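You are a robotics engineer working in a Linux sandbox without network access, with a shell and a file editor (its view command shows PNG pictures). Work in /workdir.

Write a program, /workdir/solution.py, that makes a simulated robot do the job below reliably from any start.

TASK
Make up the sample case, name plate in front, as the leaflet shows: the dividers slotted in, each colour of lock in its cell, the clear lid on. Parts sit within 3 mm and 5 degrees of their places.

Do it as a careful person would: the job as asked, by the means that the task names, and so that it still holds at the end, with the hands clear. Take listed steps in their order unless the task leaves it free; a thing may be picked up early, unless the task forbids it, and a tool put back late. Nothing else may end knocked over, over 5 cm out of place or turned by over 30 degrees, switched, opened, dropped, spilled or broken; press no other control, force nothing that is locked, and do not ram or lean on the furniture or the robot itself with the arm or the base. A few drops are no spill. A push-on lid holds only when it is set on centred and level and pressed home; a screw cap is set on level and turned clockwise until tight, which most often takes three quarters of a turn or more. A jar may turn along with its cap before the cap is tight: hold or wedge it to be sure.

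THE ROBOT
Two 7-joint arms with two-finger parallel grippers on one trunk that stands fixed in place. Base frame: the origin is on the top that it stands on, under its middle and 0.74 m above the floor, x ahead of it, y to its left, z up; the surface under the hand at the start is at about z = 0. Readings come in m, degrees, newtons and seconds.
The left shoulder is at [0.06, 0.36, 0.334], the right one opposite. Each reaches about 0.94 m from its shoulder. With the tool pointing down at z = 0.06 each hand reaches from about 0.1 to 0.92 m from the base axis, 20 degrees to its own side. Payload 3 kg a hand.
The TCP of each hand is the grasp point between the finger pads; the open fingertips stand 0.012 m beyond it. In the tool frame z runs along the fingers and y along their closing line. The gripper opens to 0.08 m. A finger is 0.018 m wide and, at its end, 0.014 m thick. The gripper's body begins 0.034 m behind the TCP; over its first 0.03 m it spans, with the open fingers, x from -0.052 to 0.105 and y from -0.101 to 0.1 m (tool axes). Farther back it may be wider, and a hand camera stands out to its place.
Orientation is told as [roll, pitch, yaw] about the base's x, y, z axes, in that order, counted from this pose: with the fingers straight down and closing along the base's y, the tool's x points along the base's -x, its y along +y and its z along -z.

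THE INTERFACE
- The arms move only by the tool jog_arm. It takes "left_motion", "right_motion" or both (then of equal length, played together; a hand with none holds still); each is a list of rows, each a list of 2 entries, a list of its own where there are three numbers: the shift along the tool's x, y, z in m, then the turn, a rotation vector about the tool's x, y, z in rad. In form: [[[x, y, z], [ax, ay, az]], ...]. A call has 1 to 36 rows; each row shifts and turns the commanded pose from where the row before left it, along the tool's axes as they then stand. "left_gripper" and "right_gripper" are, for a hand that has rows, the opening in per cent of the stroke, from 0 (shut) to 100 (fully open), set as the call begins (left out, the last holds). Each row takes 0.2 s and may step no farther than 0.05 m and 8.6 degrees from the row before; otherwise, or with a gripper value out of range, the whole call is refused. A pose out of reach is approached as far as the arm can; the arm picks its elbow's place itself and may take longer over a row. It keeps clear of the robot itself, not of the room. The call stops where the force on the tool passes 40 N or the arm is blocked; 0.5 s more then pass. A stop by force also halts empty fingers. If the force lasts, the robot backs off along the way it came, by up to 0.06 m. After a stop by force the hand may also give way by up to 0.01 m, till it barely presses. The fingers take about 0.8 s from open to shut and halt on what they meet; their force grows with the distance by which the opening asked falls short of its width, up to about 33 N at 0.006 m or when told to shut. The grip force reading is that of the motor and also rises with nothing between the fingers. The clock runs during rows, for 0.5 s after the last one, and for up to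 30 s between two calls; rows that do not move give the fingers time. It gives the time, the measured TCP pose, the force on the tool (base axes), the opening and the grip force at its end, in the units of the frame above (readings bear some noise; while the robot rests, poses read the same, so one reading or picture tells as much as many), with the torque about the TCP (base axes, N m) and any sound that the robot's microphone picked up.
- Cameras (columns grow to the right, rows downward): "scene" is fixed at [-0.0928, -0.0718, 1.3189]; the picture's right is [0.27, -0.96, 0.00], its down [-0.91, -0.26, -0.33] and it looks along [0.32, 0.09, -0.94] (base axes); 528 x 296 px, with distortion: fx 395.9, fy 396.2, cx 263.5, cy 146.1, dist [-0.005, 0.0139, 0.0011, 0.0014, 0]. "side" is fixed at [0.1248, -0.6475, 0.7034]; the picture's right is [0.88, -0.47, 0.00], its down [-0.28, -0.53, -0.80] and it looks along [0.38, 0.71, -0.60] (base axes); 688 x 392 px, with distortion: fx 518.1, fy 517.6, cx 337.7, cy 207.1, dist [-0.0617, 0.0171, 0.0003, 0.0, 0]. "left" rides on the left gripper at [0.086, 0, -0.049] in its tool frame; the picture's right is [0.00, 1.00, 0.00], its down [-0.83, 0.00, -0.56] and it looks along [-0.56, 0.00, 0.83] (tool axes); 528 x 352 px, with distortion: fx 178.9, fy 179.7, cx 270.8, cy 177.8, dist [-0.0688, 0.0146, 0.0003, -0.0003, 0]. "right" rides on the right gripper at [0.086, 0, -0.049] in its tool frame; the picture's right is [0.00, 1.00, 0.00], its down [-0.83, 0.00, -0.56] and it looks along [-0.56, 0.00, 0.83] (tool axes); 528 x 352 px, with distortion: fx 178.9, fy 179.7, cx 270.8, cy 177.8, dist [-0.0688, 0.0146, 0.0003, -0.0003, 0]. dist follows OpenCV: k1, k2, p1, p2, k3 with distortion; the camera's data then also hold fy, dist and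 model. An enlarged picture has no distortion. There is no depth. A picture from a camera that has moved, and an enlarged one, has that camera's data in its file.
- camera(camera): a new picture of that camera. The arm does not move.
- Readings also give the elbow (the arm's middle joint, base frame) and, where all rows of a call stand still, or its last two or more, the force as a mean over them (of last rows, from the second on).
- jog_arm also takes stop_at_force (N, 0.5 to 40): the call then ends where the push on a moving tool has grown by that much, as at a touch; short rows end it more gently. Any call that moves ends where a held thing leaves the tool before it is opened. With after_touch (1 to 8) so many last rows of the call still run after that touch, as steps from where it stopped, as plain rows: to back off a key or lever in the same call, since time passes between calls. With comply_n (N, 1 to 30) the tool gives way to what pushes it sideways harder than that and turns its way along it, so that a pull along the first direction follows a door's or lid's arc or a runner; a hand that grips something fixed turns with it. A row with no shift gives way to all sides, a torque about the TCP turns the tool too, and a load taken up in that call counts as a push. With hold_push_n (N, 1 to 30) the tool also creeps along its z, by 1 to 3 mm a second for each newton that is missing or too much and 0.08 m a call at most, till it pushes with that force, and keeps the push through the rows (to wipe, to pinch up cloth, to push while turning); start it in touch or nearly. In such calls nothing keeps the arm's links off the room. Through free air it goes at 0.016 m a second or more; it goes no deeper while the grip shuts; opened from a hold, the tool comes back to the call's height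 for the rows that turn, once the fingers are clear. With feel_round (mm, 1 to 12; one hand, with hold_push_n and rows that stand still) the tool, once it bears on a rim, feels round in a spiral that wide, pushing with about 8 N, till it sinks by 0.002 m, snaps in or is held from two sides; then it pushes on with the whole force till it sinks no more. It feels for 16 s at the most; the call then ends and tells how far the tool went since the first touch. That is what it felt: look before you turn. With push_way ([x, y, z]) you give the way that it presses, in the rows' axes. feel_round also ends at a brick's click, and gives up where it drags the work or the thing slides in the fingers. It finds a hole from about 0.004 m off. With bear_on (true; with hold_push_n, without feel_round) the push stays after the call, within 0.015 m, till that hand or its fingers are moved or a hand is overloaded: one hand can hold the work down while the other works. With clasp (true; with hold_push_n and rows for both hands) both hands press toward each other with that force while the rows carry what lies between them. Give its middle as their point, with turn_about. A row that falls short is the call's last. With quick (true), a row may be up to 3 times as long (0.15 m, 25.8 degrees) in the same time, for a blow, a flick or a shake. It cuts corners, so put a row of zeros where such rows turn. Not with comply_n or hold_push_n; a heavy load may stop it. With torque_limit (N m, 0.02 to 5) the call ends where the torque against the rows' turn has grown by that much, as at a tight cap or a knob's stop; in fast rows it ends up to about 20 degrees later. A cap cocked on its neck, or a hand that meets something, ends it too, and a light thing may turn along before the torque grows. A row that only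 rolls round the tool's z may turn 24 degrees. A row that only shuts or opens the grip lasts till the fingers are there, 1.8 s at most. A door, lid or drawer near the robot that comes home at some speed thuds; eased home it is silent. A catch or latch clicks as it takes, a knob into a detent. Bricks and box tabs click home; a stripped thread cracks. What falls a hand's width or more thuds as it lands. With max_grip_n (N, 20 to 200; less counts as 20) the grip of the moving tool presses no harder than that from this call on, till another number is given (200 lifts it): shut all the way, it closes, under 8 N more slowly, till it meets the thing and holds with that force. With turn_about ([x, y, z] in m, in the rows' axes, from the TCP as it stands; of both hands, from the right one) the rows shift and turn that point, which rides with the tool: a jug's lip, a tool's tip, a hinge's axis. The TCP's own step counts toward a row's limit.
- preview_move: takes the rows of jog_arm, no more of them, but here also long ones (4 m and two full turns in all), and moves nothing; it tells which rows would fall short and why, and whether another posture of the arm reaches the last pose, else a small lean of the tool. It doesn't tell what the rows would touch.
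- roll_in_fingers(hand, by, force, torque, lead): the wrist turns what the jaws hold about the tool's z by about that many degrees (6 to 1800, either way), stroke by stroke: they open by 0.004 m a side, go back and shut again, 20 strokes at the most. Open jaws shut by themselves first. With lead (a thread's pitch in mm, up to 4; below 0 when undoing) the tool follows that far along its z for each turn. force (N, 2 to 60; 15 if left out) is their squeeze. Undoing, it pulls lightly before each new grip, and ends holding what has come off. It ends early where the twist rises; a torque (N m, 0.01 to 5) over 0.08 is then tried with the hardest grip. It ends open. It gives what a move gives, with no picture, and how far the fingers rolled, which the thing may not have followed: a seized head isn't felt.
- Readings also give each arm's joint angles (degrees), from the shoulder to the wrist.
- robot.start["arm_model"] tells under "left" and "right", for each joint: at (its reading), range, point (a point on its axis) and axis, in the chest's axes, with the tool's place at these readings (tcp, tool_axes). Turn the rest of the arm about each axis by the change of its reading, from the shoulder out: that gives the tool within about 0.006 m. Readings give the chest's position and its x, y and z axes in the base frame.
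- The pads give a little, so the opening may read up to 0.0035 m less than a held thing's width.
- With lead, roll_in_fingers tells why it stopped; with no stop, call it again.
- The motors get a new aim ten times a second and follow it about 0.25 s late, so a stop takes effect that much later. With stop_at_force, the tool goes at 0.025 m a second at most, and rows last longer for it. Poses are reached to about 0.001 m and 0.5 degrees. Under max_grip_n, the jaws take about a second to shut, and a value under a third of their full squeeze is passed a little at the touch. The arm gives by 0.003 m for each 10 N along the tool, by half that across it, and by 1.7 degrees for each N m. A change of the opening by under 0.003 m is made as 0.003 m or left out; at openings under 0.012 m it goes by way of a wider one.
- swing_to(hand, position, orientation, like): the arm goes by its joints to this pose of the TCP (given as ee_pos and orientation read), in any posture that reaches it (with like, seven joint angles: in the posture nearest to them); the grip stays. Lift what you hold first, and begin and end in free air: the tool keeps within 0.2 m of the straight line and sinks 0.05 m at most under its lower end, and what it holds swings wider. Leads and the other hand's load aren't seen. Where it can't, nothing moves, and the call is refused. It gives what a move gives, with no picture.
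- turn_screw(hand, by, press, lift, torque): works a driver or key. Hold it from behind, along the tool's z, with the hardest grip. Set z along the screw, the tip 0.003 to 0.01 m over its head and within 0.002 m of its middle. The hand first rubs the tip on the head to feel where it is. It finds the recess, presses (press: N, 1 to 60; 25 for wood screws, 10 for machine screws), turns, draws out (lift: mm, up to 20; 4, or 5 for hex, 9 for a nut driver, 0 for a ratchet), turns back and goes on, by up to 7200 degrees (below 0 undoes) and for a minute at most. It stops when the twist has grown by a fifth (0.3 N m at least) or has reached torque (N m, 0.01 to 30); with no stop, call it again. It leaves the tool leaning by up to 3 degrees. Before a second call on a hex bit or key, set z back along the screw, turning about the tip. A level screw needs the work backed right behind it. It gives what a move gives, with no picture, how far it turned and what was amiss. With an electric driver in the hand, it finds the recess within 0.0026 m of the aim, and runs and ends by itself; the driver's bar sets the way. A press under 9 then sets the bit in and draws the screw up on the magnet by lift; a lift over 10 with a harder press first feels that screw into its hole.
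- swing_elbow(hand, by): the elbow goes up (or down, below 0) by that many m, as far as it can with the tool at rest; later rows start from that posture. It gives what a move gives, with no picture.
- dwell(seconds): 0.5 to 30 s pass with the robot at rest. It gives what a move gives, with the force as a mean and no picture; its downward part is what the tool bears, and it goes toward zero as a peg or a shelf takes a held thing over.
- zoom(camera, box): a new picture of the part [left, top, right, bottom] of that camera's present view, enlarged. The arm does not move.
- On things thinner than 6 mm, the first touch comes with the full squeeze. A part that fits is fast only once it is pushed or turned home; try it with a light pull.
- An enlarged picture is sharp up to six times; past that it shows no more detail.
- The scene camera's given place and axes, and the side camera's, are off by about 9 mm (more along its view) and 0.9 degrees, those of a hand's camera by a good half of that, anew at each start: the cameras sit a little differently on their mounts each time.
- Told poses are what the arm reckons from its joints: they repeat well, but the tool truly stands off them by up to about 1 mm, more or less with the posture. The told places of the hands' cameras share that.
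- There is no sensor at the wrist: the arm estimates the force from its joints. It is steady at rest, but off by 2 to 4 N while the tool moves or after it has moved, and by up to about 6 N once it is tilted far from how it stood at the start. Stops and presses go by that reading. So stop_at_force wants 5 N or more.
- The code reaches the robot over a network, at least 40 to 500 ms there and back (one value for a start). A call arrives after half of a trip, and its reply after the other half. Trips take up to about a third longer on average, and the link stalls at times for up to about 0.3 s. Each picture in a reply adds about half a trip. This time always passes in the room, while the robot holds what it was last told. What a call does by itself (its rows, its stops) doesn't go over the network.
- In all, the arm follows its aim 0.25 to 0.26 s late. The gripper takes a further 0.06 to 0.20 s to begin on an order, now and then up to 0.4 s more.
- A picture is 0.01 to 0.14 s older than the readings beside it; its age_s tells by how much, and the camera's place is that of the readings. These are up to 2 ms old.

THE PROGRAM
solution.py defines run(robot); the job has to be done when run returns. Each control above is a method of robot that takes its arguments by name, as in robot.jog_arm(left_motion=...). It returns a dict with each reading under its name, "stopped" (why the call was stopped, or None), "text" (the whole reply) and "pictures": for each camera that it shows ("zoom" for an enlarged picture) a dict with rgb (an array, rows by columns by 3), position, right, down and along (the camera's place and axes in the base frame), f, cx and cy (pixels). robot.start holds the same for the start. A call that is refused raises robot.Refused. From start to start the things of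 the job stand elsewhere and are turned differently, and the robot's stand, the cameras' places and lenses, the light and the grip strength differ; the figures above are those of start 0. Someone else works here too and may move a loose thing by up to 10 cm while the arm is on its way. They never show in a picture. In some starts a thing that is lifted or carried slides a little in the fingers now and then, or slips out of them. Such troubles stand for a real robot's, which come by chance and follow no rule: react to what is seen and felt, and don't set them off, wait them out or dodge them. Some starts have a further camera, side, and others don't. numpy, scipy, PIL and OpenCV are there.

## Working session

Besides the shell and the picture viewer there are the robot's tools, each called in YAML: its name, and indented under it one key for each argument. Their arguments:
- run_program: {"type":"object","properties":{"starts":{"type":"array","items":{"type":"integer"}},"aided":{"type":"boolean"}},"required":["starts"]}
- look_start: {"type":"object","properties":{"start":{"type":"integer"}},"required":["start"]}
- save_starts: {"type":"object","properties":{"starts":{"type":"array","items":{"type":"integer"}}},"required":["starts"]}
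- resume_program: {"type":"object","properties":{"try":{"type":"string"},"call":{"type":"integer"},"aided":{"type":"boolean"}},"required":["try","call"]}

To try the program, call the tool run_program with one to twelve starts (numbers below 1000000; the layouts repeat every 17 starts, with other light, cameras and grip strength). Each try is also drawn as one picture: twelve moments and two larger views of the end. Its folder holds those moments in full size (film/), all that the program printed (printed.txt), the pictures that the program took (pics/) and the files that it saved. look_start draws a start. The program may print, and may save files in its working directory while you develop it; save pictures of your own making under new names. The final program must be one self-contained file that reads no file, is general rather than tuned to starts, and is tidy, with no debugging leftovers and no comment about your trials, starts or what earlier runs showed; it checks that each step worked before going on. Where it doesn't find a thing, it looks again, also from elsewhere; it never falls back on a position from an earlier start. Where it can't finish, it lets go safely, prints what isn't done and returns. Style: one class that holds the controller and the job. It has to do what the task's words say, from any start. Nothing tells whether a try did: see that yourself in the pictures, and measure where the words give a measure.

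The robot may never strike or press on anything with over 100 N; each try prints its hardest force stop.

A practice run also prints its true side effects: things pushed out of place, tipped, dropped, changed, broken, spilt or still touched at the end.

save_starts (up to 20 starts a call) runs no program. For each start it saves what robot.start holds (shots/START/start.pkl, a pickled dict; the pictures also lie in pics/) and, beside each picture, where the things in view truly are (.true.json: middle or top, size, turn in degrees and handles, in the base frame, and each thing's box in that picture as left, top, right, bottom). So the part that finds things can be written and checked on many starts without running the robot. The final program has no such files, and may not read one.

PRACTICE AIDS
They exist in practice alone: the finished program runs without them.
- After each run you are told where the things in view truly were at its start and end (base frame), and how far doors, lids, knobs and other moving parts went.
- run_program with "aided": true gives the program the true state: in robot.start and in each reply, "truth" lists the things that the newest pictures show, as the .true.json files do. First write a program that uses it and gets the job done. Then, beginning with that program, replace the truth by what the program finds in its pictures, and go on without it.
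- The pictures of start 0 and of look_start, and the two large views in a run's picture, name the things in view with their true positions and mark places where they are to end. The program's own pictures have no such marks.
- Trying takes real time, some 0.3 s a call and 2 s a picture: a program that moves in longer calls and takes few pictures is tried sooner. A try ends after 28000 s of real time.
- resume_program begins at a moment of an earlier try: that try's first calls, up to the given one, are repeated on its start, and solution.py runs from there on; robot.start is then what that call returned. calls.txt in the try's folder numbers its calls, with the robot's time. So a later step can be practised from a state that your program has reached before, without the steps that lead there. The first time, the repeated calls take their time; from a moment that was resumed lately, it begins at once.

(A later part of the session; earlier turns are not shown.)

View /workdir/v/a.png

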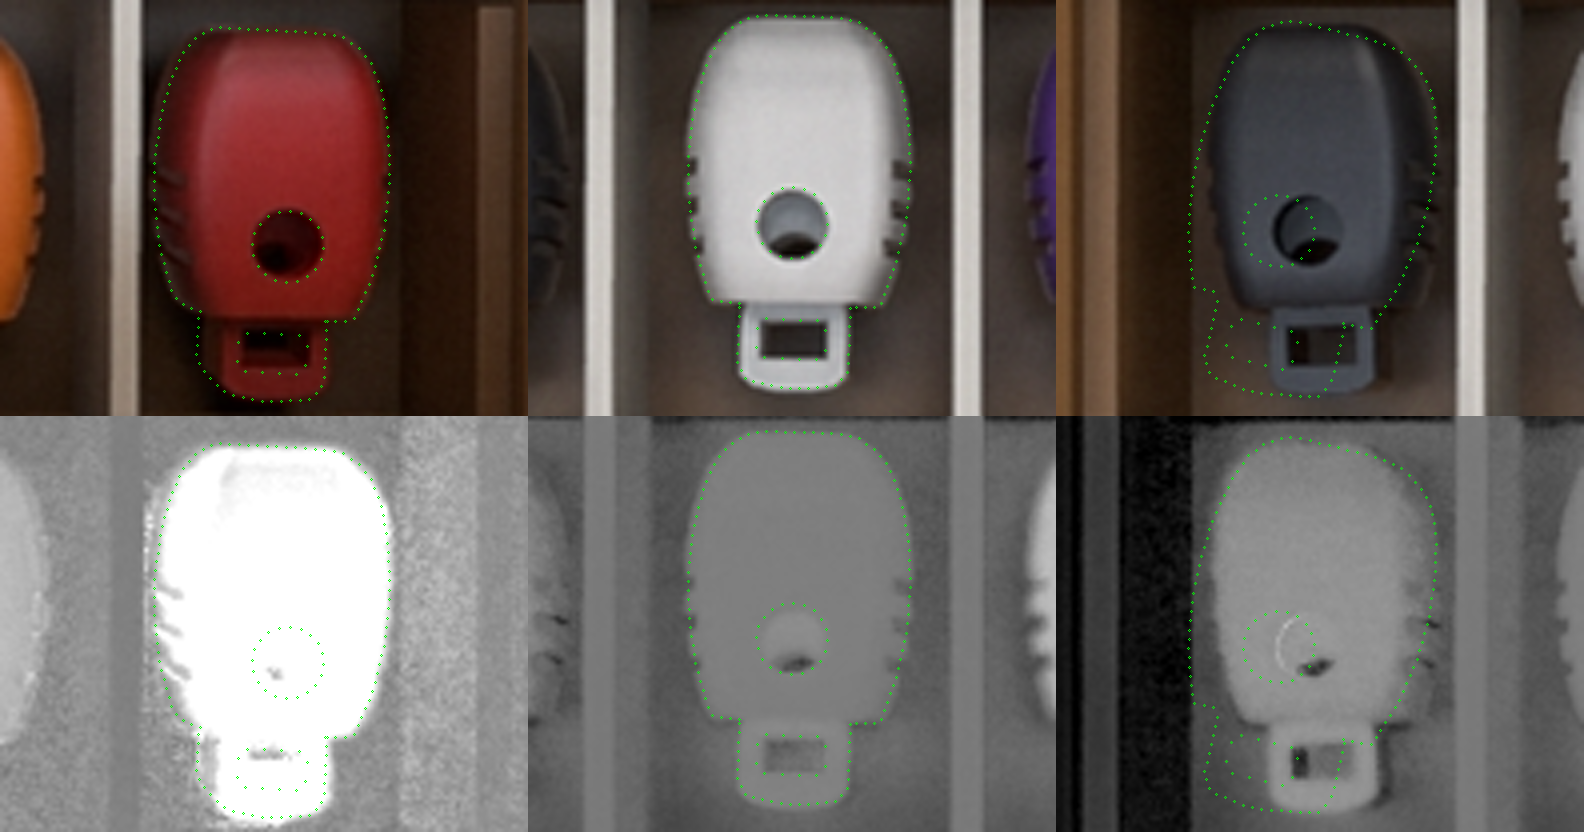

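```bash
cd /workdir && wc -l src/*.py && cat src/head.py src/const.py src/geom.py src/vision.py
```

```text
   38 src/const.py
   77 src/dev.py
  181 src/find.py
   67 src/geom.py
   19 src/head.py
  690 src/job.py
  310 src/vision.py
 1382 total
"""Makes up the sample case: dividers slotted in, each lock in its cell, the lid on.

Lengths are in metres, angles in degrees, poses are 4 x 4 matrices in the base frame.
A hand's frame has the TCP at its origin, z up the fingers, y along their closing
line and x away from the hand's camera. A thing's frame has its origin in the middle
of its underside. Its x points away from the name plate (case, lid), along the strip
(divider), toward the long divider (rack) or toward the plunger (lock).
"""
import itertools
from types import SimpleNamespace

import cv2
import numpy as np
from scipy.ndimage import gaussian_filter1d, maximum_filter1d
from scipy.optimize import least_squares
from scipy.spatial.transform import Rotation

inv, norm = np.linalg.inv, np.linalg.norm

# The robot.
SIDE = {"left": 1, "right": -1}
SHOULDER = np.array([0.06, 0.36])
WRIST_MIDDLE = -45.0
TO_TOOL = np.array([-1.0, 1.0, -1.0])
CAMERA = np.array([[0, 0.82659, 0.5628, -0.086], [1, 0, 0, 0],
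                   [0, 0.5628, -0.82659, 0.049], [0, 0, 0, 1]])
STROKE, FINGERTIP = 0.08, 0.012

# The parts, as half sizes and heights.
CASE, RIM, LINING = (0.070, 0.098), (0.066, 0.094), (0.060, 0.088)
CASE_TOP, LEDGE, FLOOR = 0.038, 0.031, 0.006
SLOT_PITCH, ROW_OFFSET = 0.04475, 0.03075
LONG, SHORT, STRIP, STRIP_TOP = 0.0915, 0.0635, 0.0015, 0.024
RACK, RACK_TOP = (0.056, 0.040), 0.005
LID, LID_FRAME, LID_TOP, KNOB_TOP = (0.063, 0.091), 0.004, 0.0032, 0.023
LOCK_TOP = 0.0184
LOCK_X = np.array([-23.6, -22.1, -20.1, -16.6, -11.6, -5.6, 0.4, 6.4, 12.4]) / 1000
LOCK_HALF_WIDTH = np.array([7.7, 9.8, 11.4, 12.8, 13.9, 14.4, 14.1, 13.0, 11.0]) / 1000
LOCK_HALF_HEIGHT = np.array([6.5, 8.0, 8.7, 9.1, 9.2, 9.2, 9.2, 9.0, 8.2]) / 1000

RACK_SLOTS = (-0.048, -0.016, 0.016, 0.048)
HUES = {"red": 0, "orange": 21, "yellow": 47, "green": 133, "blue": 225, "purple": 267}

# What the leaflet shows, as seen from the name plate: the back row, then the front row.
PLAN = ("red", "orange", "yellow", "green", "blue", "purple", "white", "black")

# The leaflets lean back behind the parts.
LEAFLET_SLOPE, LEAFLET_TOP = 0.53, 0.28

# How the hands work.
HAND_OUTLINE = np.array([(x, side * y, z) for side in (1, -1) for x, y, z in (
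    (0.046, 0.012, 0.034), (0.012, 0.096, 0.034), (-0.012, 0.096, 0.034), (-0.105, 0.03, 0.034),
    (0.03, 0.055, 0.034), (-0.06, 0.05, 0.034), (0.009, 0.033, -FINGERTIP),
    (0.06, 0.04, 0.11), (0.06, 0.04, 0.2))])
CRUISE, HOVER = 0.075, 0.056
LOOKOUTS = ((0.41, -0.06), (0.41, 0.2), (0.28, 0.08), (0.28, -0.15), (0.3, 0.33), (0.4, -0.3))


# ---------------------------------------------------------------- geometry

def frame(x=0.0, y=0.0, z=0.0, yaw=0.0, pitch=0.0, roll=0.0):
    pose = np.eye(4)
    pose[:3, :3] = Rotation.from_euler("xyz", [roll, pitch, yaw], degrees=True).as_matrix()
    pose[:3, 3] = x, y, z
    return pose


def place(pose, points):
    return np.asarray(points, float) @ pose[:3, :3].T + pose[:3, 3]


def wrap(angle, period=360.0):
    return (angle + period / 2) % period - period / 2


def yaw_of(pose):
    return np.degrees(np.arctan2(pose[1, 0], pose[0, 0]))


def tilt_of(pose):
    return np.degrees(np.arccos(np.clip(pose[2, 2], -1, 1)))


def level(pose, z=0.0):
    return frame(pose[0, 3], pose[1, 3], z, yaw_of(pose))


def raised(pose, dz):
    return frame(z=dz) @ pose


def apart(a, b):
    """The distance and the angle between two poses."""
    turn = Rotation.from_matrix(a[:3, :3].T @ b[:3, :3])
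    return norm(a[:3, 3] - b[:3, 3]), np.degrees(turn.magnitude())


def straight(a, b, step):
    """Poses that lead from a to b in a straight line."""
    distance, angle = apart(a, b)
    count = int(max(distance / step, angle / min(8.0, step * 800))) + 1
    turn = Rotation.from_matrix(a[:3, :3].T @ b[:3, :3]).as_rotvec()
    poses = []
    for share in np.arange(1, count + 1) / count:
        pose = np.eye(4)
        pose[:3, :3] = a[:3, :3] @ Rotation.from_rotvec(turn * share).as_matrix()
        pose[:3, 3] = a[:3, 3] + share * (b[:3, 3] - a[:3, 3])
        poses.append(pose)
    return poses


def polar(hand, pose):
    """Radius and bearing from the shoulder, height, wrist turn, pitch and roll."""
    dx, dy = pose[:2, 3] - SHOULDER * [1, SIDE[hand]]
    bearing = np.degrees(np.arctan2(dy, dx))
    roll, pitch, yaw = Rotation.from_matrix(pose[:3, :3]).as_euler("xyz", degrees=True)
    wrist = wrap(SIDE[hand] * (yaw - bearing) - WRIST_MIDDLE) + WRIST_MIDDLE
    return np.array([np.hypot(dx, dy), bearing, pose[2, 3], wrist, pitch, roll])


def from_polar(hand, radius, bearing, z, wrist, pitch, roll):
    x, y = SHOULDER * [1, SIDE[hand]] + frame(yaw=bearing)[:2, 0] * radius
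    return frame(x, y, z, bearing + SIDE[hand] * wrist, pitch, roll)


# ---------------------------------------------------------------- pictures

def project(view, points):
    local = place(inv(view.eye), points)
    return local[..., :2] / np.maximum(local[..., 2:], 1e-3) * view.f + view.centre


def sample(image, pixels, outside=None):
    border = cv2.BORDER_REPLICATE if outside is None else cv2.BORDER_CONSTANT
    return cv2.remap(image, pixels.astype(np.float32), None, cv2.INTER_LINEAR,
                     borderMode=border, borderValue=outside or 0)


def ramp(value, zero, one):
    return np.clip((value - zero) / (one - zero), 0, 1).astype(np.float32)


def table_colour(rgb):
    """The colour of the grey table, which fills much of a wide picture."""
    pixels = cv2.blur(rgb, (5, 5))[::3, ::3].reshape(-1, 3)
    colour = np.median(pixels, 0)
    for limit in (0.25, 0.12, 0.06):
        shade = pixels / colour
        tint = np.ptp(shade, axis=1) / (shade.max(1) + 1e-3) + (shade.max(1) < 0.5)
        colour = np.median(pixels[tint <= max(limit, np.quantile(tint, 0.1))], 0)
    return colour


def hsv(rgb):
    return cv2.split(cv2.cvtColor(cv2.GaussianBlur(rgb, (0, 0), 0.8), cv2.COLOR_RGB2HSV))


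def hidden(points, eye, boxes):
    """Which points the boxes (lowest and highest corner) hide from the eye."""
    boxes = np.asarray(boxes, float)
    ray = (eye - points + 1e-12)[:, None]
    a = (boxes[:, 0] + 2e-4 - points[:, None]) / ray
    b = (boxes[:, 1] - 2e-4 - points[:, None]) / ray
    enter, leave = np.minimum(a, b).max(2), np.maximum(a, b).min(2)
    return ((enter < leave) & (leave > 0) & (enter < 1)).any(1)


def hand_boxes(opening):
    """The fingertips, the fingers above them and the gripper's body."""
    boxes = [[(-0.026, -0.102, 0.036), (0.052, 0.102, 0.13)]]
    for x, inner, outer, low, high in ((0.0095, 0, 0.0147, -FINGERTIP, 0.007),
                                       (0.0105, 0.008, 0.022, 0.007, 0.016),
                                       (0.011, 0.012, 0.036, 0.016, 0.036)):
        for side in (1, -1):
            y = sorted(side * (opening / 2 + np.array([inner, outer])))
            boxes.append([(-x, y[0], low), (x, y[1], high)])
    return np.array(boxes)


def in_sight(view, points):
    """Which points lie in the picture and behind none of the view's screens."""
    pixels = project(view, points)
    seen = ((pixels > 3) & (pixels < np.array(view.rgb.shape[1::-1]) - 4)).all(1)
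    for pose, boxes in view.screens:
        seen &= ~hidden(place(inv(pose), points), place(inv(pose), view.eye[:3, 3]), boxes)
    return seen


# ---------------------------------------------------------------- edge models
# A model gives, for an eye in the thing's frame, rows of a point and the edge's way there.

def stroke(corners, gap=0.005, closed=False):
    corners = np.asarray(corners, float)
    ends = np.roll(corners, -1, 0)
    rows = []
    for a, b in zip(corners, ends if closed else ends[:-1]):
        count = max(1, round(norm(b - a) / gap))
        shares = (np.arange(count)[:, None] + 0.5) / count
        rows.append(np.c_[a + shares * (b - a), np.tile((b - a) / norm(b - a), (count, 1))])
    return np.vstack(rows)


def rectangle(half, z, gap=0.005):
    x, y = half
    return stroke([(x, -y, z), (x, y, z), (-x, y, z), (-x, -y, z)], gap, True)


def circle(x, radius, z, count):
    turn = np.linspace(0, 2 * np.pi, count, endpoint=False)
    cos, sin = np.cos(turn), np.sin(turn)
    return np.c_[x + radius * cos, radius * sin, 0 * turn + z, -sin, cos, 0 * turn]


def case_walls():
    (x, y), boxes = CASE, []
    for (a, b), top in ((RIM, CASE_TOP), (LINING, LEDGE)):
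        boxes += [[(-x, -y, 0), (x, -b, top)], [(-x, b, 0), (x, y, top)],
                  [(-x, -y, 0), (-a, y, top)], [(a, -y, 0), (x, y, top)]]
    return boxes


def case_outline(eye):
    corners = itertools.product((-CASE[0], CASE[0]), (-CASE[1], CASE[1]), (0, CASE_TOP))
    return outline(np.array(list(corners)), eye, 0.005)


def case_model(eye):
    rows = np.vstack([rectangle(CASE, CASE_TOP, 0.005), rectangle(RIM, CASE_TOP, 0.008),
                      rectangle(LINING, LEDGE, 0.008), rectangle(CASE, 0.0005, 0.008)])
    return rows[~hidden(rows[:, :3], eye, case_walls())]


def lid_model(eye):
    """Both borders of the brass frame, each at the height at which the eye sees it."""
    inner = rectangle(np.subtract(LID, LID_FRAME), LID_TOP) * [1, 1, 1, -1, -1, -1]
    rows = np.vstack([rectangle(LID, LID_TOP), inner])
    rows[np.cross(eye - rows[:, :3], rows[:, 3:])[:, 2] > 0, 2] = 0
    return rows


def divider_top(half):
    """The bright upper face of a divider, but for a border that a narrow side face blurs."""
    cuts = [k * SLOT_PITCH + side for k in (-1, 0, 1) for side in (-0.0033, 0.0033)]
    ends = [-half] + (cuts if half == LONG else []) + [half]
    rows, z = [], STRIP_TOP
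    for a, b in zip(ends[::2], ends[1::2]):
        rows += [stroke([(a, -STRIP, z), (b, -STRIP, z)], 0.003),
                 stroke([(b, STRIP, z), (a, STRIP, z)], 0.003),
                 stroke([(b, -0.0005, z), (b, 0.0005, z)], 0.0002 if b == half else 0.001),
                 stroke([(a, 0.0005, z), (a, -0.0005, z)], 0.0002 if a == -half else 0.001)]
    rows = np.vstack(rows)

    def model(eye):
        slant = np.cross(eye - rows[:, :3], rows[:, 3:])[:, 2] / (eye[2] - z)
        return rows[(slant < 0.008) | (slant > 0.15) | (rows[:, 3] == 0)]

    return model


def divider_outline(half):
    corners = np.array(list(itertools.product((-half, half), (-STRIP, STRIP), (0, STRIP_TOP))))
    return lambda eye: outline(corners, eye, 0.001)


def outline(corners, eye, gap):
    """The outline of a convex body."""
    ahead = (corners.mean(0) - eye) / norm(corners.mean(0) - eye)
    across = np.linalg.svd(ahead[None])[2][1]
    flat = (corners - eye) @ np.c_[across, np.cross(across, ahead)]
    flat /= ((corners - eye) @ ahead)[:, None]
    flat *= norm(corners.mean(0) - eye)
    order = cv2.convexHull((flat * 1000).astype(np.float32), returnPoints=False)[:, 0]
    order = np.r_[order, order[0]]
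    run = np.r_[0, np.cumsum(norm(np.diff(flat[order], axis=0), axis=1))]
    at = np.arange(gap / 2, run[-1], gap)
    ways = np.diff(corners[order], axis=0)[np.searchsorted(run, at) - 1]
    points = [np.interp(at, run, column) for column in corners[order].T]
    return np.c_[np.transpose(points), ways / norm(ways, axis=1)[:, None]]


def lock_body(points):
    """Below 1 for points inside the lock's rounded body."""
    x, y, z = np.moveaxis(points, -1, 0)
    width = np.interp(x, LOCK_X, LOCK_HALF_WIDTH, 1e-6, 1e-6)
    height = np.interp(x, LOCK_X, LOCK_HALF_HEIGHT, 1e-6, 1e-6)
    return abs(y / width) ** 3.5 + abs((z - 0.009) / height) ** 3.5


def lock_corners():
    """Corners of the lock's body and of its plunger."""
    turn = np.linspace(0, 2 * np.pi, 28, endpoint=False)[:, None]
    cos, sin = (np.sign(c) * abs(c) ** (2 / 3.5) for c in (np.cos(turn), np.sin(turn)))
    body = np.dstack([LOCK_X + 0 * turn, LOCK_HALF_WIDTH * cos, 0.009 + LOCK_HALF_HEIGHT * sin])
    plunger = [(x, side * y, z) for side in (1, -1) for z in (0.0038, 0.0142)
               for x, y in ((0.01, 0.0068), (0.021, 0.0068), (0.023, 0.0055), (0.0237, 0.001))]
    return body.reshape(-1, 3), np.array(plunger)


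def lock_model(eye):
    body, plunger = lock_corners()
    rim = outline(body, eye, 0.0012)
    rim = rim[~hidden(rim[:, :3] * 2 - eye, eye, [[plunger.min(0), plunger.max(0)]])]
    window = rectangle((0.0025, 0.0044), 0.0142, 0.002) + [0.0175, 0, 0, 0, 0, 0]
    nose = np.vstack([outline(plunger, eye, 0.0012), window])
    rays = (eye - nose[:, :3]) / norm(eye - nose[:, :3], axis=1)[:, None]
    passed = nose[:, None, :3] + rays[:, None] * np.linspace(-0.04, 0.04, 81)[:, None]
    return np.vstack([rim, nose[lock_body(passed).min(1) > 1], circle(0.003, 0.0045, 0.018, 20)])


# ---------------------------------------------------------------- fitting models to pictures
# A change of pose is a shift along and a turn about the thing's own x, y and z.

def changed(pose, change):
    step = np.eye(4)
    step[:3, :3] = Rotation.from_rotvec(change[3:], degrees=True).as_matrix()
    step[:3, 3] = change[:3]
    return pose @ step


def drawn(view, model, pose):
    """The model's points in sight, their pixels, normals and motion per change of pose."""
    rows = model(place(inv(pose), view.eye[:3, 3]))
    rows = rows[in_sight(view, place(pose, rows[:, :3]))]
    points = rows[:, :3]
    pixels = project(view, place(pose, points))
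    ways = project(view, place(pose, points + 1e-4 * rows[:, 3:])) - pixels
    normals = np.c_[ways[:, 1], -ways[:, 0]] / (norm(ways, axis=1)[:, None] + 1e-12)
    motion = [(project(view, place(changed(pose, change), points)) - pixels) / change.sum()
              for change in np.diag([1e-5] * 3 + [1e-2] * 3)]
    return points, pixels, normals, np.stack(motion, -1)


def pixels_per_mm(view, pose):
    return view.f / max(place(inv(view.eye), pose[:3, 3])[2], 0.03) / 1000


def nearest_edges(view, pixels, normals, reach, shade=None):
    """How far along each normal the picture has an edge, and whether it has one.

    With a shade (a picture of one channel), only edges at which that rises count.
    """
    steps = np.arange(-reach - 3, reach + 3.01, 0.5)
    lines = pixels[:, None] + steps[:, None] * normals[:, None]
    along = normals[:, None, ::-1] * [1, -1]
    image = view.rgb if shade is None else shade
    profile = np.mean([sample(image, lines + k * along) for k in range(-2, 3)], 0)
    slope = 2 * gaussian_filter1d(profile, 1.6, axis=1, order=1)
    if shade is None:
        slope = np.sqrt((slope ** 2).mean(2)) / (profile.mean((1, 2))[:, None] + 0.15)
    peak = (slope == maximum_filter1d(slope, 3, axis=1)) & (abs(steps) <= reach) & (slope > 0.012)
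    merit = peak * np.minimum(slope, 0.15) * np.exp(-(steps / reach) ** 2)
    row, best = np.arange(len(pixels)), np.clip(merit.argmax(1), 1, len(steps) - 2)
    a, b, c = (slope[row, best + k] for k in (-1, 0, 1))
    between = np.clip(0.25 * (a - c) / (a - 2 * b + c - 1e-9), -0.5, 0.5)
    return steps[best] + between, merit.max(1) > 0


def sweep(view, model, pose, spread, shade=None):
    """The pose within the spread at which the model lies best on the picture's edges."""
    _, pixels, normals, motion = drawn(view, model, pose)
    if len(pixels) < 12:
        return pose
    blur = max(0.8, 0.45 * pixels_per_mm(view, pose))
    image = cv2.GaussianBlur(np.log(view.rgb + 0.15) if shade is None else shade, (0, 0), blur)
    gx, gy = (cv2.Sobel(image, -1, k, 1 - k, ksize=1) * blur for k in (1, 0))
    nx, ny = normals.T
    if shade is None:
        field = np.dstack([(gx * gx).mean(2), (gx * gy).mean(2), (gy * gy).mean(2)])
        weights = np.float32(np.c_[nx * nx, 2 * nx * ny, ny * ny])
    else:
        field, weights = np.dstack([gx, gy]), np.float32(normals)
    speeds = np.quantile(abs(np.einsum("ni,nik->nk", normals, motion)), 0.97, axis=0)
    counts = np.asarray(spread) * speeds / (1.8 * blur)
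    while np.prod(2 * np.round(counts) + 1) > 60000:
        counts *= 0.95
    axes = [np.linspace(-s, s, 2 * n + 1) if n else [0] for s, n in zip(spread, map(round, counts))]
    changes = np.array(list(itertools.product(*axes)), np.float32)
    scores = []
    for part in np.array_split(changes, len(changes) // 4000 + 1):
        moved = np.float32(pixels) + np.tensordot(part, np.float32(motion), (1, 2))
        slope = np.maximum(np.einsum("cni,ni->cn", sample(field, moved, 0), weights), 0)
        slope = np.sqrt(slope) if shade is None else slope
        scores.append((slope / (slope + 0.12)).mean(1))
    return changed(pose, changes[np.concatenate(scores).argmax()].astype(float))


def fit(view, model, pose, spread, shade=None, loose=0):
    """The model's pose in the picture, and the share of its edges found there.

    The pose is sought within the spread; loose adds freedom for the fine fit alone.
    """
    pose = sweep(view, model, pose, spread, shade)
    scale = pixels_per_mm(view, pose)
    stiffness = 1 / (np.add(spread, loose) + 1e-7) ** 2
    close, total, share = max(0.7 if shade is None else 1.1, 0.35 * scale), np.zeros(6), 0.0
    for reach in (1.5, 1.5, 1.2, 1.0, 0.8, 0.8, 0.8):
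        _, pixels, normals, motion = drawn(view, model, pose)
        if len(pixels) < 12:
            return pose, 0.0
        offsets, found = nearest_edges(view, pixels, normals, max(2.0, reach * scale), shade)
        slopes = np.einsum("ni,nik->nk", normals, motion)
        change = np.zeros(6)
        for _ in range(4):
            weights = found / (close ** 2 / 2 + (offsets - slopes @ change) ** 2)
            change = np.linalg.solve(slopes.T * weights @ slopes + np.diag(stiffness),
                                     slopes.T * weights @ offsets - stiffness * total)
        pose, total = changed(pose, change), total + change
        share = np.mean(found & (abs(offsets - slopes @ change) < close))
    return pose, share


def on_table(shift, turn):
    """The spread of a thing that can only slide and turn."""
    return np.array([shift, shift, 0, 0, 0, turn])


def solve_mount(views, poses):
    """The camera's mount and the case's pose that explain all views, and the worst misfit."""
    marks = np.array([(x * CASE[0], y * CASE[1], CASE_TOP) for x in (1, -1) for y in (1, -1)])
    seen = [project(view, place(pose, marks)) for view, pose in zip(views, poses)]

    def unpack(values):
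        return (changed(CAMERA, values[:6] * ([0.001] * 3 + [1] * 3)),
                level(poses[0]) @ frame(*values[6:8] / 1000, yaw=values[8]))

    def misfit(values):
        mount, case = unpack(values)
        tried = [SimpleNamespace(eye=v.hand @ mount, f=v.f, centre=v.centre) for v in views]
        errors = [project(v, place(case, marks)) - pixels for v, pixels in zip(tried, seen)]
        return np.r_[np.ravel(errors), values[:6] * ([0.02] * 3 + [1.0] * 3)]

    result = least_squares(misfit, np.zeros(9))
    return *unpack(result.x), abs(result.fun[:-6]).max()
```

```bash
cd /workdir && cat src/find.py src/dev.py build.sh ed.py lg.sh
```

```text
# ---------------------------------------------------------------- finding things
# A shade tells for each pixel, from 0 to 1, how much it looks like some material.

def wood(view):
    hue, saturation, _ = hsv(view.rgb)
    return ramp(abs(wrap(hue - 28)), 30, 20) * ramp(saturation, 0.1, 0.3)


def brass(view):
    hue, saturation, _ = hsv(view.rgb)
    return ramp(hue, 30, 35) * ramp(hue, 70, 62) * ramp(saturation, 0.1, 0.4)


def pale(view):
    return np.log(view.rgb.min(2) + 0.15)


def dye(view, colour):
    hue, saturation, value = hsv(view.rgb)
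    if colour == "black":
        return ramp(value, 0.7, 0.5) * ramp(saturation, 0.3, 0.2)
    if colour == "white":
        size = int(pixels_per_mm(view, level(view.hand)) * 36) + 1
        ground = cv2.morphologyEx(value, cv2.MORPH_OPEN, np.ones((size, size)))
        return ramp(value / np.maximum(ground, 0.85), 1.1, 1.3) * ramp(saturation, 0.2, 0.12)
    depth = (0.45, 0.7) if colour == "orange" else (0.12, 0.28)
    return ramp(abs(wrap(hue - HUES[colour])), 14, 8) * ramp(saturation * value, *depth)


def against_wood(view, colour):
    """A shade that rises from the case's floor to the lock of that colour."""
    red, green, blue = cv2.split(view.rgb)
    if colour in ("orange", "yellow"):
        return np.log(np.maximum(red - blue, 0) + 0.3)
    lead = {"red": red - 2 * green + blue, "green": green - red}.get(colour, blue - red)
    return 3 * lead / (red + green + blue + 0.2)


def plan_view(view, image, around, reach, z, cell):
    """The image as seen from above at the height z, and the place of each of its pixels."""
    steps = np.arange(-round(reach / cell), round(reach / cell) + 1) * cell
    x, y = np.meshgrid(around[0] + steps, around[1] + steps, indexing="ij")
    points = np.dstack([x, y, 0 * x + z])
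    seen = in_sight(view, points.reshape(-1, 3)).reshape(x.shape)
    return sample(image, project(view, points), 0) * seen, points


def scan(view, shade, z, pattern, around, reach, yaws, cell=0.002):
    """Scores and poses of the best matches of a pattern of rectangles (sign, x, half sizes)."""
    radius = max(np.hypot(abs(x) + a, b) for _, x, a, b in pattern)
    plan, points = plan_view(view, shade, around, reach + radius, z, cell)
    grid = plan_view(view, shade, (0, 0), radius, 0, cell)[1]
    scores = []
    for yaw in yaws:
        u, v, _ = np.moveaxis(place(frame(yaw=-yaw), grid), -1, 0)
        kernel = 0 * u
        for sign, x, a, b in pattern:
            cover = ramp(np.minimum(a - abs(u - x), b - abs(v)), -cell / 2, cell / 2)
            kernel += cover * (sign - kernel)
        kernel /= np.where(kernel > 0, kernel[kernel > 0].sum(), -kernel[kernel < 0].sum())
        scores.append(cv2.filter2D(plan, -1, np.float32(kernel)))
    turns = np.asarray(yaws)[np.argmax(scores, 0)]
    scores = np.max(scores, 0) * (abs(points[..., :2] - around[:2]).max(2) <= reach)
    matches = []
    while len(matches) < 8 and scores.max() > 0.2:
        best = np.unravel_index(scores.argmax(), scores.shape)
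        matches.append((scores[best], frame(*points[best][:2], yaw=turns[best])))
        scores[norm(points - points[best], axis=2) < 0.7 * radius] = 0
    return matches


def fit_case(view, pose, spread, loose=0):
    pose = fit(view, case_outline, pose, spread, wood(view), loose)[0]
    return fit(view, case_model, pose, np.zeros(6), loose=np.add(spread, loose))


def fit_lid(view, pose, spread, loose=0):
    pose = sweep(view, lid_model, pose, spread, brass(view))
    yellowness = view.rgb[..., 1] - view.rgb[..., 2]
    return fit(view, lid_model, pose, np.zeros(6), yellowness, np.add(spread, loose))


def fit_lock_on_wood(view, colour, pose):
    shade = against_wood(view, colour)
    guesses = [sweep(view, lock_model, pose @ frame(yaw=yaw), on_table(0.008, 10), shade)
               for yaw in (0, -18, 18)]
    return best_of(fit(view, lock_model, guess, on_table(0.001, 4), shade) for guess in guesses)


def fit_divider(view, half, pose, spread, loose=0):
    return fit(view, divider_top(half), pose, spread, pale(view), loose)


def best_of(fits):
    return max(fits, key=lambda found: found[1], default=(None, 0.0))


def find_case(view, around, reach, height=0.0):
    pattern = [(-1, 0, 0.086, 0.114), (1, 0, *CASE), (0.2, 0, 0.052, 0.080)]
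    matches = scan(view, wood(view), 0.025, pattern, around, reach, np.arange(-90, 90, 3), 0.003)
    return best_of(fit_case(view, pose, [0.016, 0.016, height, 0, 0, 6]) for _, pose in matches[:3])


def find_lid(view, around, reach):
    pattern = [(sign, 0, LID[0] + out, LID[1] + out)
               for sign, out in ((-1, 0.006), (1, 0.001), (-1, -0.005), (0, -0.01))]
    matches = scan(view, brass(view), LID_TOP, pattern, around, reach, np.arange(-90, 90, 2))
    return best_of(fit_lid(view, pose, on_table(0.006, 3)) for _, pose in matches[:2])


def rack_slot(rack, x):
    return rack @ frame(x, 0, RACK_TOP, 90)


def find_rack(view, around, reach):
    """The rack with the dividers in it (half length and pose), and how well these fit."""
    pattern = [(-1, 0, 0.070, 0.056), (1, 0, *RACK)]
    fits = []
    for _, rack in scan(view, wood(view), RACK_TOP, pattern, around, reach, range(-90, 90, 3))[:4]:
        dividers, shares = [], [0.0]
        for x in RACK_SLOTS:
            for half in (LONG, SHORT):
                pose, share = fit_divider(view, half, rack_slot(rack, x), [0.02, 0.01, 0, 0, 0, 8])
                if share > 0.8:
                    dividers.append((half, pose))
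                    shares.append(share)
                    break
        fits.append(((rack, dividers), sum(shares)))
    return best_of(fits)


def find_locks(view, colour, around, reach):
    """Poses and merits of what looks like the lock of that colour, the best first."""
    pattern = [(-1, 0, 0.031, 0.022), (1, -0.0055, 0.018, 0.011), (1, -0.004, 0.013, 0.014),
               (1, 0.017, 0.0065, 0.0068)]
    shade, fits = dye(view, colour), []
    for score, pose in scan(view, shade, 0.01, pattern, around, reach, range(0, 360, 10))[:5]:
        guesses = [fit(view, lock_model, pose @ turn, on_table(0.006, 14), shade)[0]
                   for turn in (frame(), frame(-0.006, yaw=180))]
        pose, share = best_of(fit(view, lock_model, guess, on_table(0.002, 6)) for guess in guesses)
        fits.append((pose, share * min(1.0, score / 0.55)))
    return sorted(fits, key=lambda found: -found[1])


def find_leaflet(views):
    """The foot of the leaning leaflets: the nearest long, thin, dark line across the table."""
    pattern = [(-1, 0, 0.014, 0.16), (0, 0.004, 0.007, 0.16), (1, 0, 0.0015, 0.16)]
    matches = []
    for view in views:
        _, saturation, value = hsv(view.rgb)
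        line = cv2.morphologyEx(np.log(value + 0.1), cv2.MORPH_BLACKHAT, np.ones((5, 5)))
        plain = cv2.erode(ramp(saturation, 0.25, 0.15) * ramp(value, 0.4, 0.5), np.ones((7, 7)))
        around = view.eye[:2, 3] + [0.2, 0]
        matches += scan(view, ramp(line, 0.01, 0.06) * plain, 0, pattern, around, 0.22,
                        np.arange(-12, 12.1, 0.75))
    best = max([score for score, _ in matches], default=0)
    return min([pose for score, pose in matches if score > max(0.35, 0.75 * best)],
               key=lambda pose: pose[0, 3], default=None)


def plate_seen(view, case):
    """How much brass shows in the middle of the wall that the pose takes for the front."""
    if place(inv(case), view.eye[:3, 3])[0] > -CASE[0] - 0.01:
        return 0.0
    y, z = np.meshgrid(np.linspace(-0.018, 0.018, 19), np.linspace(0.008, 0.03, 12))
    pixels = project(view, place(case, np.dstack([0 * y - CASE[0] - 0.001, y, z])))
    return float(sample(brass(view), pixels, 0).mean())


def things_round(view, lock):
    """Points on whatever stands near a lock, from a picture taken straight above it."""
    _, saturation, value = hsv(view.rgb)
    taken = (saturation > 0.3) | (value < 0.5) | (dye(view, "white") > 0.6)
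    plan, points = plan_view(view, np.float32(taken), lock[:2, 3], 0.085, 0.009, 0.001)
    x, y, _ = np.moveaxis(place(inv(lock), points), -1, 0)
    taken = np.uint8((plan > 0.5) & ((abs(x) > 0.027) | (abs(y) > 0.0175)))
    taken = cv2.morphologyEx(taken, cv2.MORPH_OPEN, np.ones((3, 3)))
    border = taken > cv2.erode(taken, np.ones((3, 3)))
    return np.vstack([points[border][::2], points[::6, ::6][taken[::6, ::6] > 0]]) + [0, 0, 0.006]



# ---- development hooks (not part of the final program)
import pickle as _pk, sys as _sys, traceback as _tb
_L = open("dev.txt", "w"); _V = []; _T = {}; _J = []
np.set_printoptions(precision=1, suppress=True, linewidth=200)
def _log(*a): print(f"[{len(_V)-1} t{_J[0].state['clock']:.0f}]", *a, file=_L, flush=True)
def _dif(a, b):
    d = inv(a) @ b; return np.r_[d[:3, 3] * 1000, Rotation.from_matrix(d[:3, :3]).as_rotvec(degrees=True)]
def _who():
    f = _sys._getframe(2); n = []
    while f:
        if 'self' in f.f_locals and isinstance(f.f_locals['self'], SampleCaseJob) and not f.f_code.co_name.startswith(('<', '_')): n.append(f.f_code.co_name)
        f = f.f_back
    return '<'.join(n[:3])
class _R:
    def __init__(s, r): s.r = r; s.truth = None
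    def __getattr__(s, k): return getattr(s.r, k)
    def zoom(s, **k):
        o = s.r.zoom(**k); s.truth = o.get('truth'); s.raw = o['pictures']['zoom']['rgb']; return o
    def jog_arm(s, **k):
        o = s.r.jog_arm(**k)
        if o['stopped']: _log('STOP', _who(), o['stopped'][:110], o[_J[0].hand + '_ee_pos'], o[_J[0].hand + '_contact_force'], o[_J[0].hand + '_opening'])
        for key in o:
            if 'sound' in key and o[key]: _log('SOUND', o[key])
        return o
def _wrap(name, after):
    f = getattr(SampleCaseJob, name)
    def _g(self, *a, **k):
        r = f(self, *a, **k); after(self, r, *a); return r
    setattr(SampleCaseJob, name, _g)
def _look(self, v, *a):
    d = dict(vars(v)); rgb = d.pop('rgb'); d['gain'] = rgb.mean((0, 1), dtype=float) / np.mean(self.robot.raw, (0, 1)); d.update(tag=_who(), side=self.hand, truth=self.robot.truth, case=self.case, screens=list(v.screens), fits=[]); _V.append(d)
    _pk.dump(_V, open('views.pkl', 'wb'))
_wrap('look', _look)
_wrap('feel', lambda s, r, *a: _log('feel', _who(), f'{r*1000:.1f}', _dif(a[0], s.pose()), s.state[s.hand + '_contact_force']))
_wrap('grasp', lambda s, r, *a: _log('grasp', s.hand, _dif(a[0], s.pose()), s.opening(), s.state[s.hand + '_joint angles']))
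_wrap('slide', lambda s, r, *a: _log('slide', _dif(a[0], a[1])))
_wrap('calibrate', lambda s, r, *a: _log('mount', s.hand, _dif(CAMERA, s.mount[s.hand]), _dif(frame(), s.case)))
_wrap('attempt', lambda s, r, *a: _log('STEP', a[0], r))
_wrap('let_go', lambda s, r, *a: _log('TROUBLE', repr(_sys.exc_info()[1])))
_fit = fit
def fit(view, model, pose, spread, shade=None, loose=0):
    p, q = _fit(view, model, pose, spread, shade, loose); w = _who()
    if not w.startswith('see_') and model is not case_outline:
        e = ''; key = {case_model: 'sample case', lid_model: 'case lid', lock_model: 'sample lock'}.get(model, 'g divider|t divider')
        c = place(p, (0, 0, {case_model: .019, lid_model: .0115, lock_model: .009}.get(model, .012)))
        T = [t for t in _V[-1]['truth'] or [] if any(k in t['name'] for k in key.split('|'))]
        if T:
            t = min(T, key=lambda t: norm(t['centre'] - c)); e = f"err {(c - t['centre']) * 1000} {wrap(yaw_of(p) - t['yaw'], 90):.1f} tilt {t['tilt']}"
        _log('fit', w, key[-7:], _dif(pose, p), f'{q:.2f}', e); _V[-1]['fits'].append((key, pose, p, q, drawn(view, model, p)[1]))
    return p, q
def _finder(name, show):
    f = globals()[name]
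    def g(*a, **k):
        r = f(*a, **k); _log(name, show(r, *a)); return r
    globals()[name] = g
_xy = lambda p: None if p is None else _dif(frame(), p)[[0, 1, 5]]
_finder('find_case', lambda r, *a: f'{_xy(r[0])} {r[1]:.2f}'); _finder('find_lid', lambda r, *a: f'{_xy(r[0])} {r[1]:.2f}')
_finder('find_rack', lambda r, *a: f'{r[0] and _xy(r[0][0])} {r[1]:.2f}'); _finder('find_leaflet', lambda r, *a: _xy(r))
_finder('find_locks', lambda r, *a: a[1] + ' ' + ' '.join(f'{_xy(p)} {q:.2f}' for p, q in r[:2])); _finder('solve_mount', lambda r, *a: round(r[2], 2))
def run(robot):
    j = SampleCaseJob(_R(robot)); _J.append(j)
    try: j.run()
    finally: _pk.dump(_V, open('views.pkl', 'wb'))
    if j.robot.truth:
        T = j.robot.truth; c = [t for t in T if t['name'] == 'sample case']
        if c:
            C = frame(*c[0]['centre'][:2], 0, c[0]['yaw'] + 90) @ frame(.0005); o = []
            for t in T:
                p = inv(C) @ frame(*t['centre'], t['yaw'] + 90); n = t['name']
                if 'sample lock' in n: G = [cell(PLAN.index(n.split()[0])) @ frame(z=.009)]
                elif n.endswith('divider'): G = [seat(k)[1] @ frame(z=.012, yaw=90) for k in range(4)]
                elif 'case lid' in n: G = [frame(z=LEDGE + .0115)]
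                else: continue
                d = min((_dif(g, p if 'lock' in n else facing_like(p, g)) for g in G), key=norm); o.append((n[:3], round(norm(d[:3]), 1), round(abs(d[5])), t['tilt']))
            print(len(o), 'worst mm', max(k[1] for k in o), 'deg', max(k[2] for k in o), 'tilt', max(k[3] for k in o)); _log('END', [tuple(map(str, k)) for k in o])
#!/bin/sh
cd /workdir/src && cat head.py const.py geom.py vision.py find.py job.py $1 > ../solution.py && cd .. && python3 -m py_compile solution.py && wc -l solution.py
def rep(f,*pairs):
    p='/workdir/src/'+f+'.py';s=open(p).read()
    for a,b in zip(pairs[::2],pairs[1::2]):
        assert s.count(a)==1,(s.count(a),a)
        s=s.replace(a,b)
    open(p,'w').write(s)
def fn(f,name,text):
    """replace the def called name (function or method) by text"""
    import re
    p='/workdir/src/'+f+'.py';s=open(p).read()
    m=re.search(r'^( *)def '+name+r'\(',s,re.M);ind=len(m.group(1));L=s[m.start():].split('\n');n=1
    while n<len(L) and (not L[n].strip() or len(L[n])-len(L[n].lstrip())>ind): n+=1
    while not L[n-1].strip(): n-=1
    rest='\n'.join(L[n:])
    open(p,'w').write(s[:m.start()]+(text.strip('\n')+'\n'+rest if text else rest.lstrip('\n')))
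#!/bin/sh
# lg.sh run pattern
grep -E "${2:-.}" /workdir/runs/$1/dev.txt | sed -E 's/  +/ /g; s/\[ /[/g; s/ \]/]/g; s/(<[a-z_]+)<[a-z_]+/\1/; s/-0\.( |\])/0\1/g; s/([0-9])\.( |\])/\1\2/g; s/.workdir.runs.//; s/.dev.txt//' | cut -c1-${3:-170}
```

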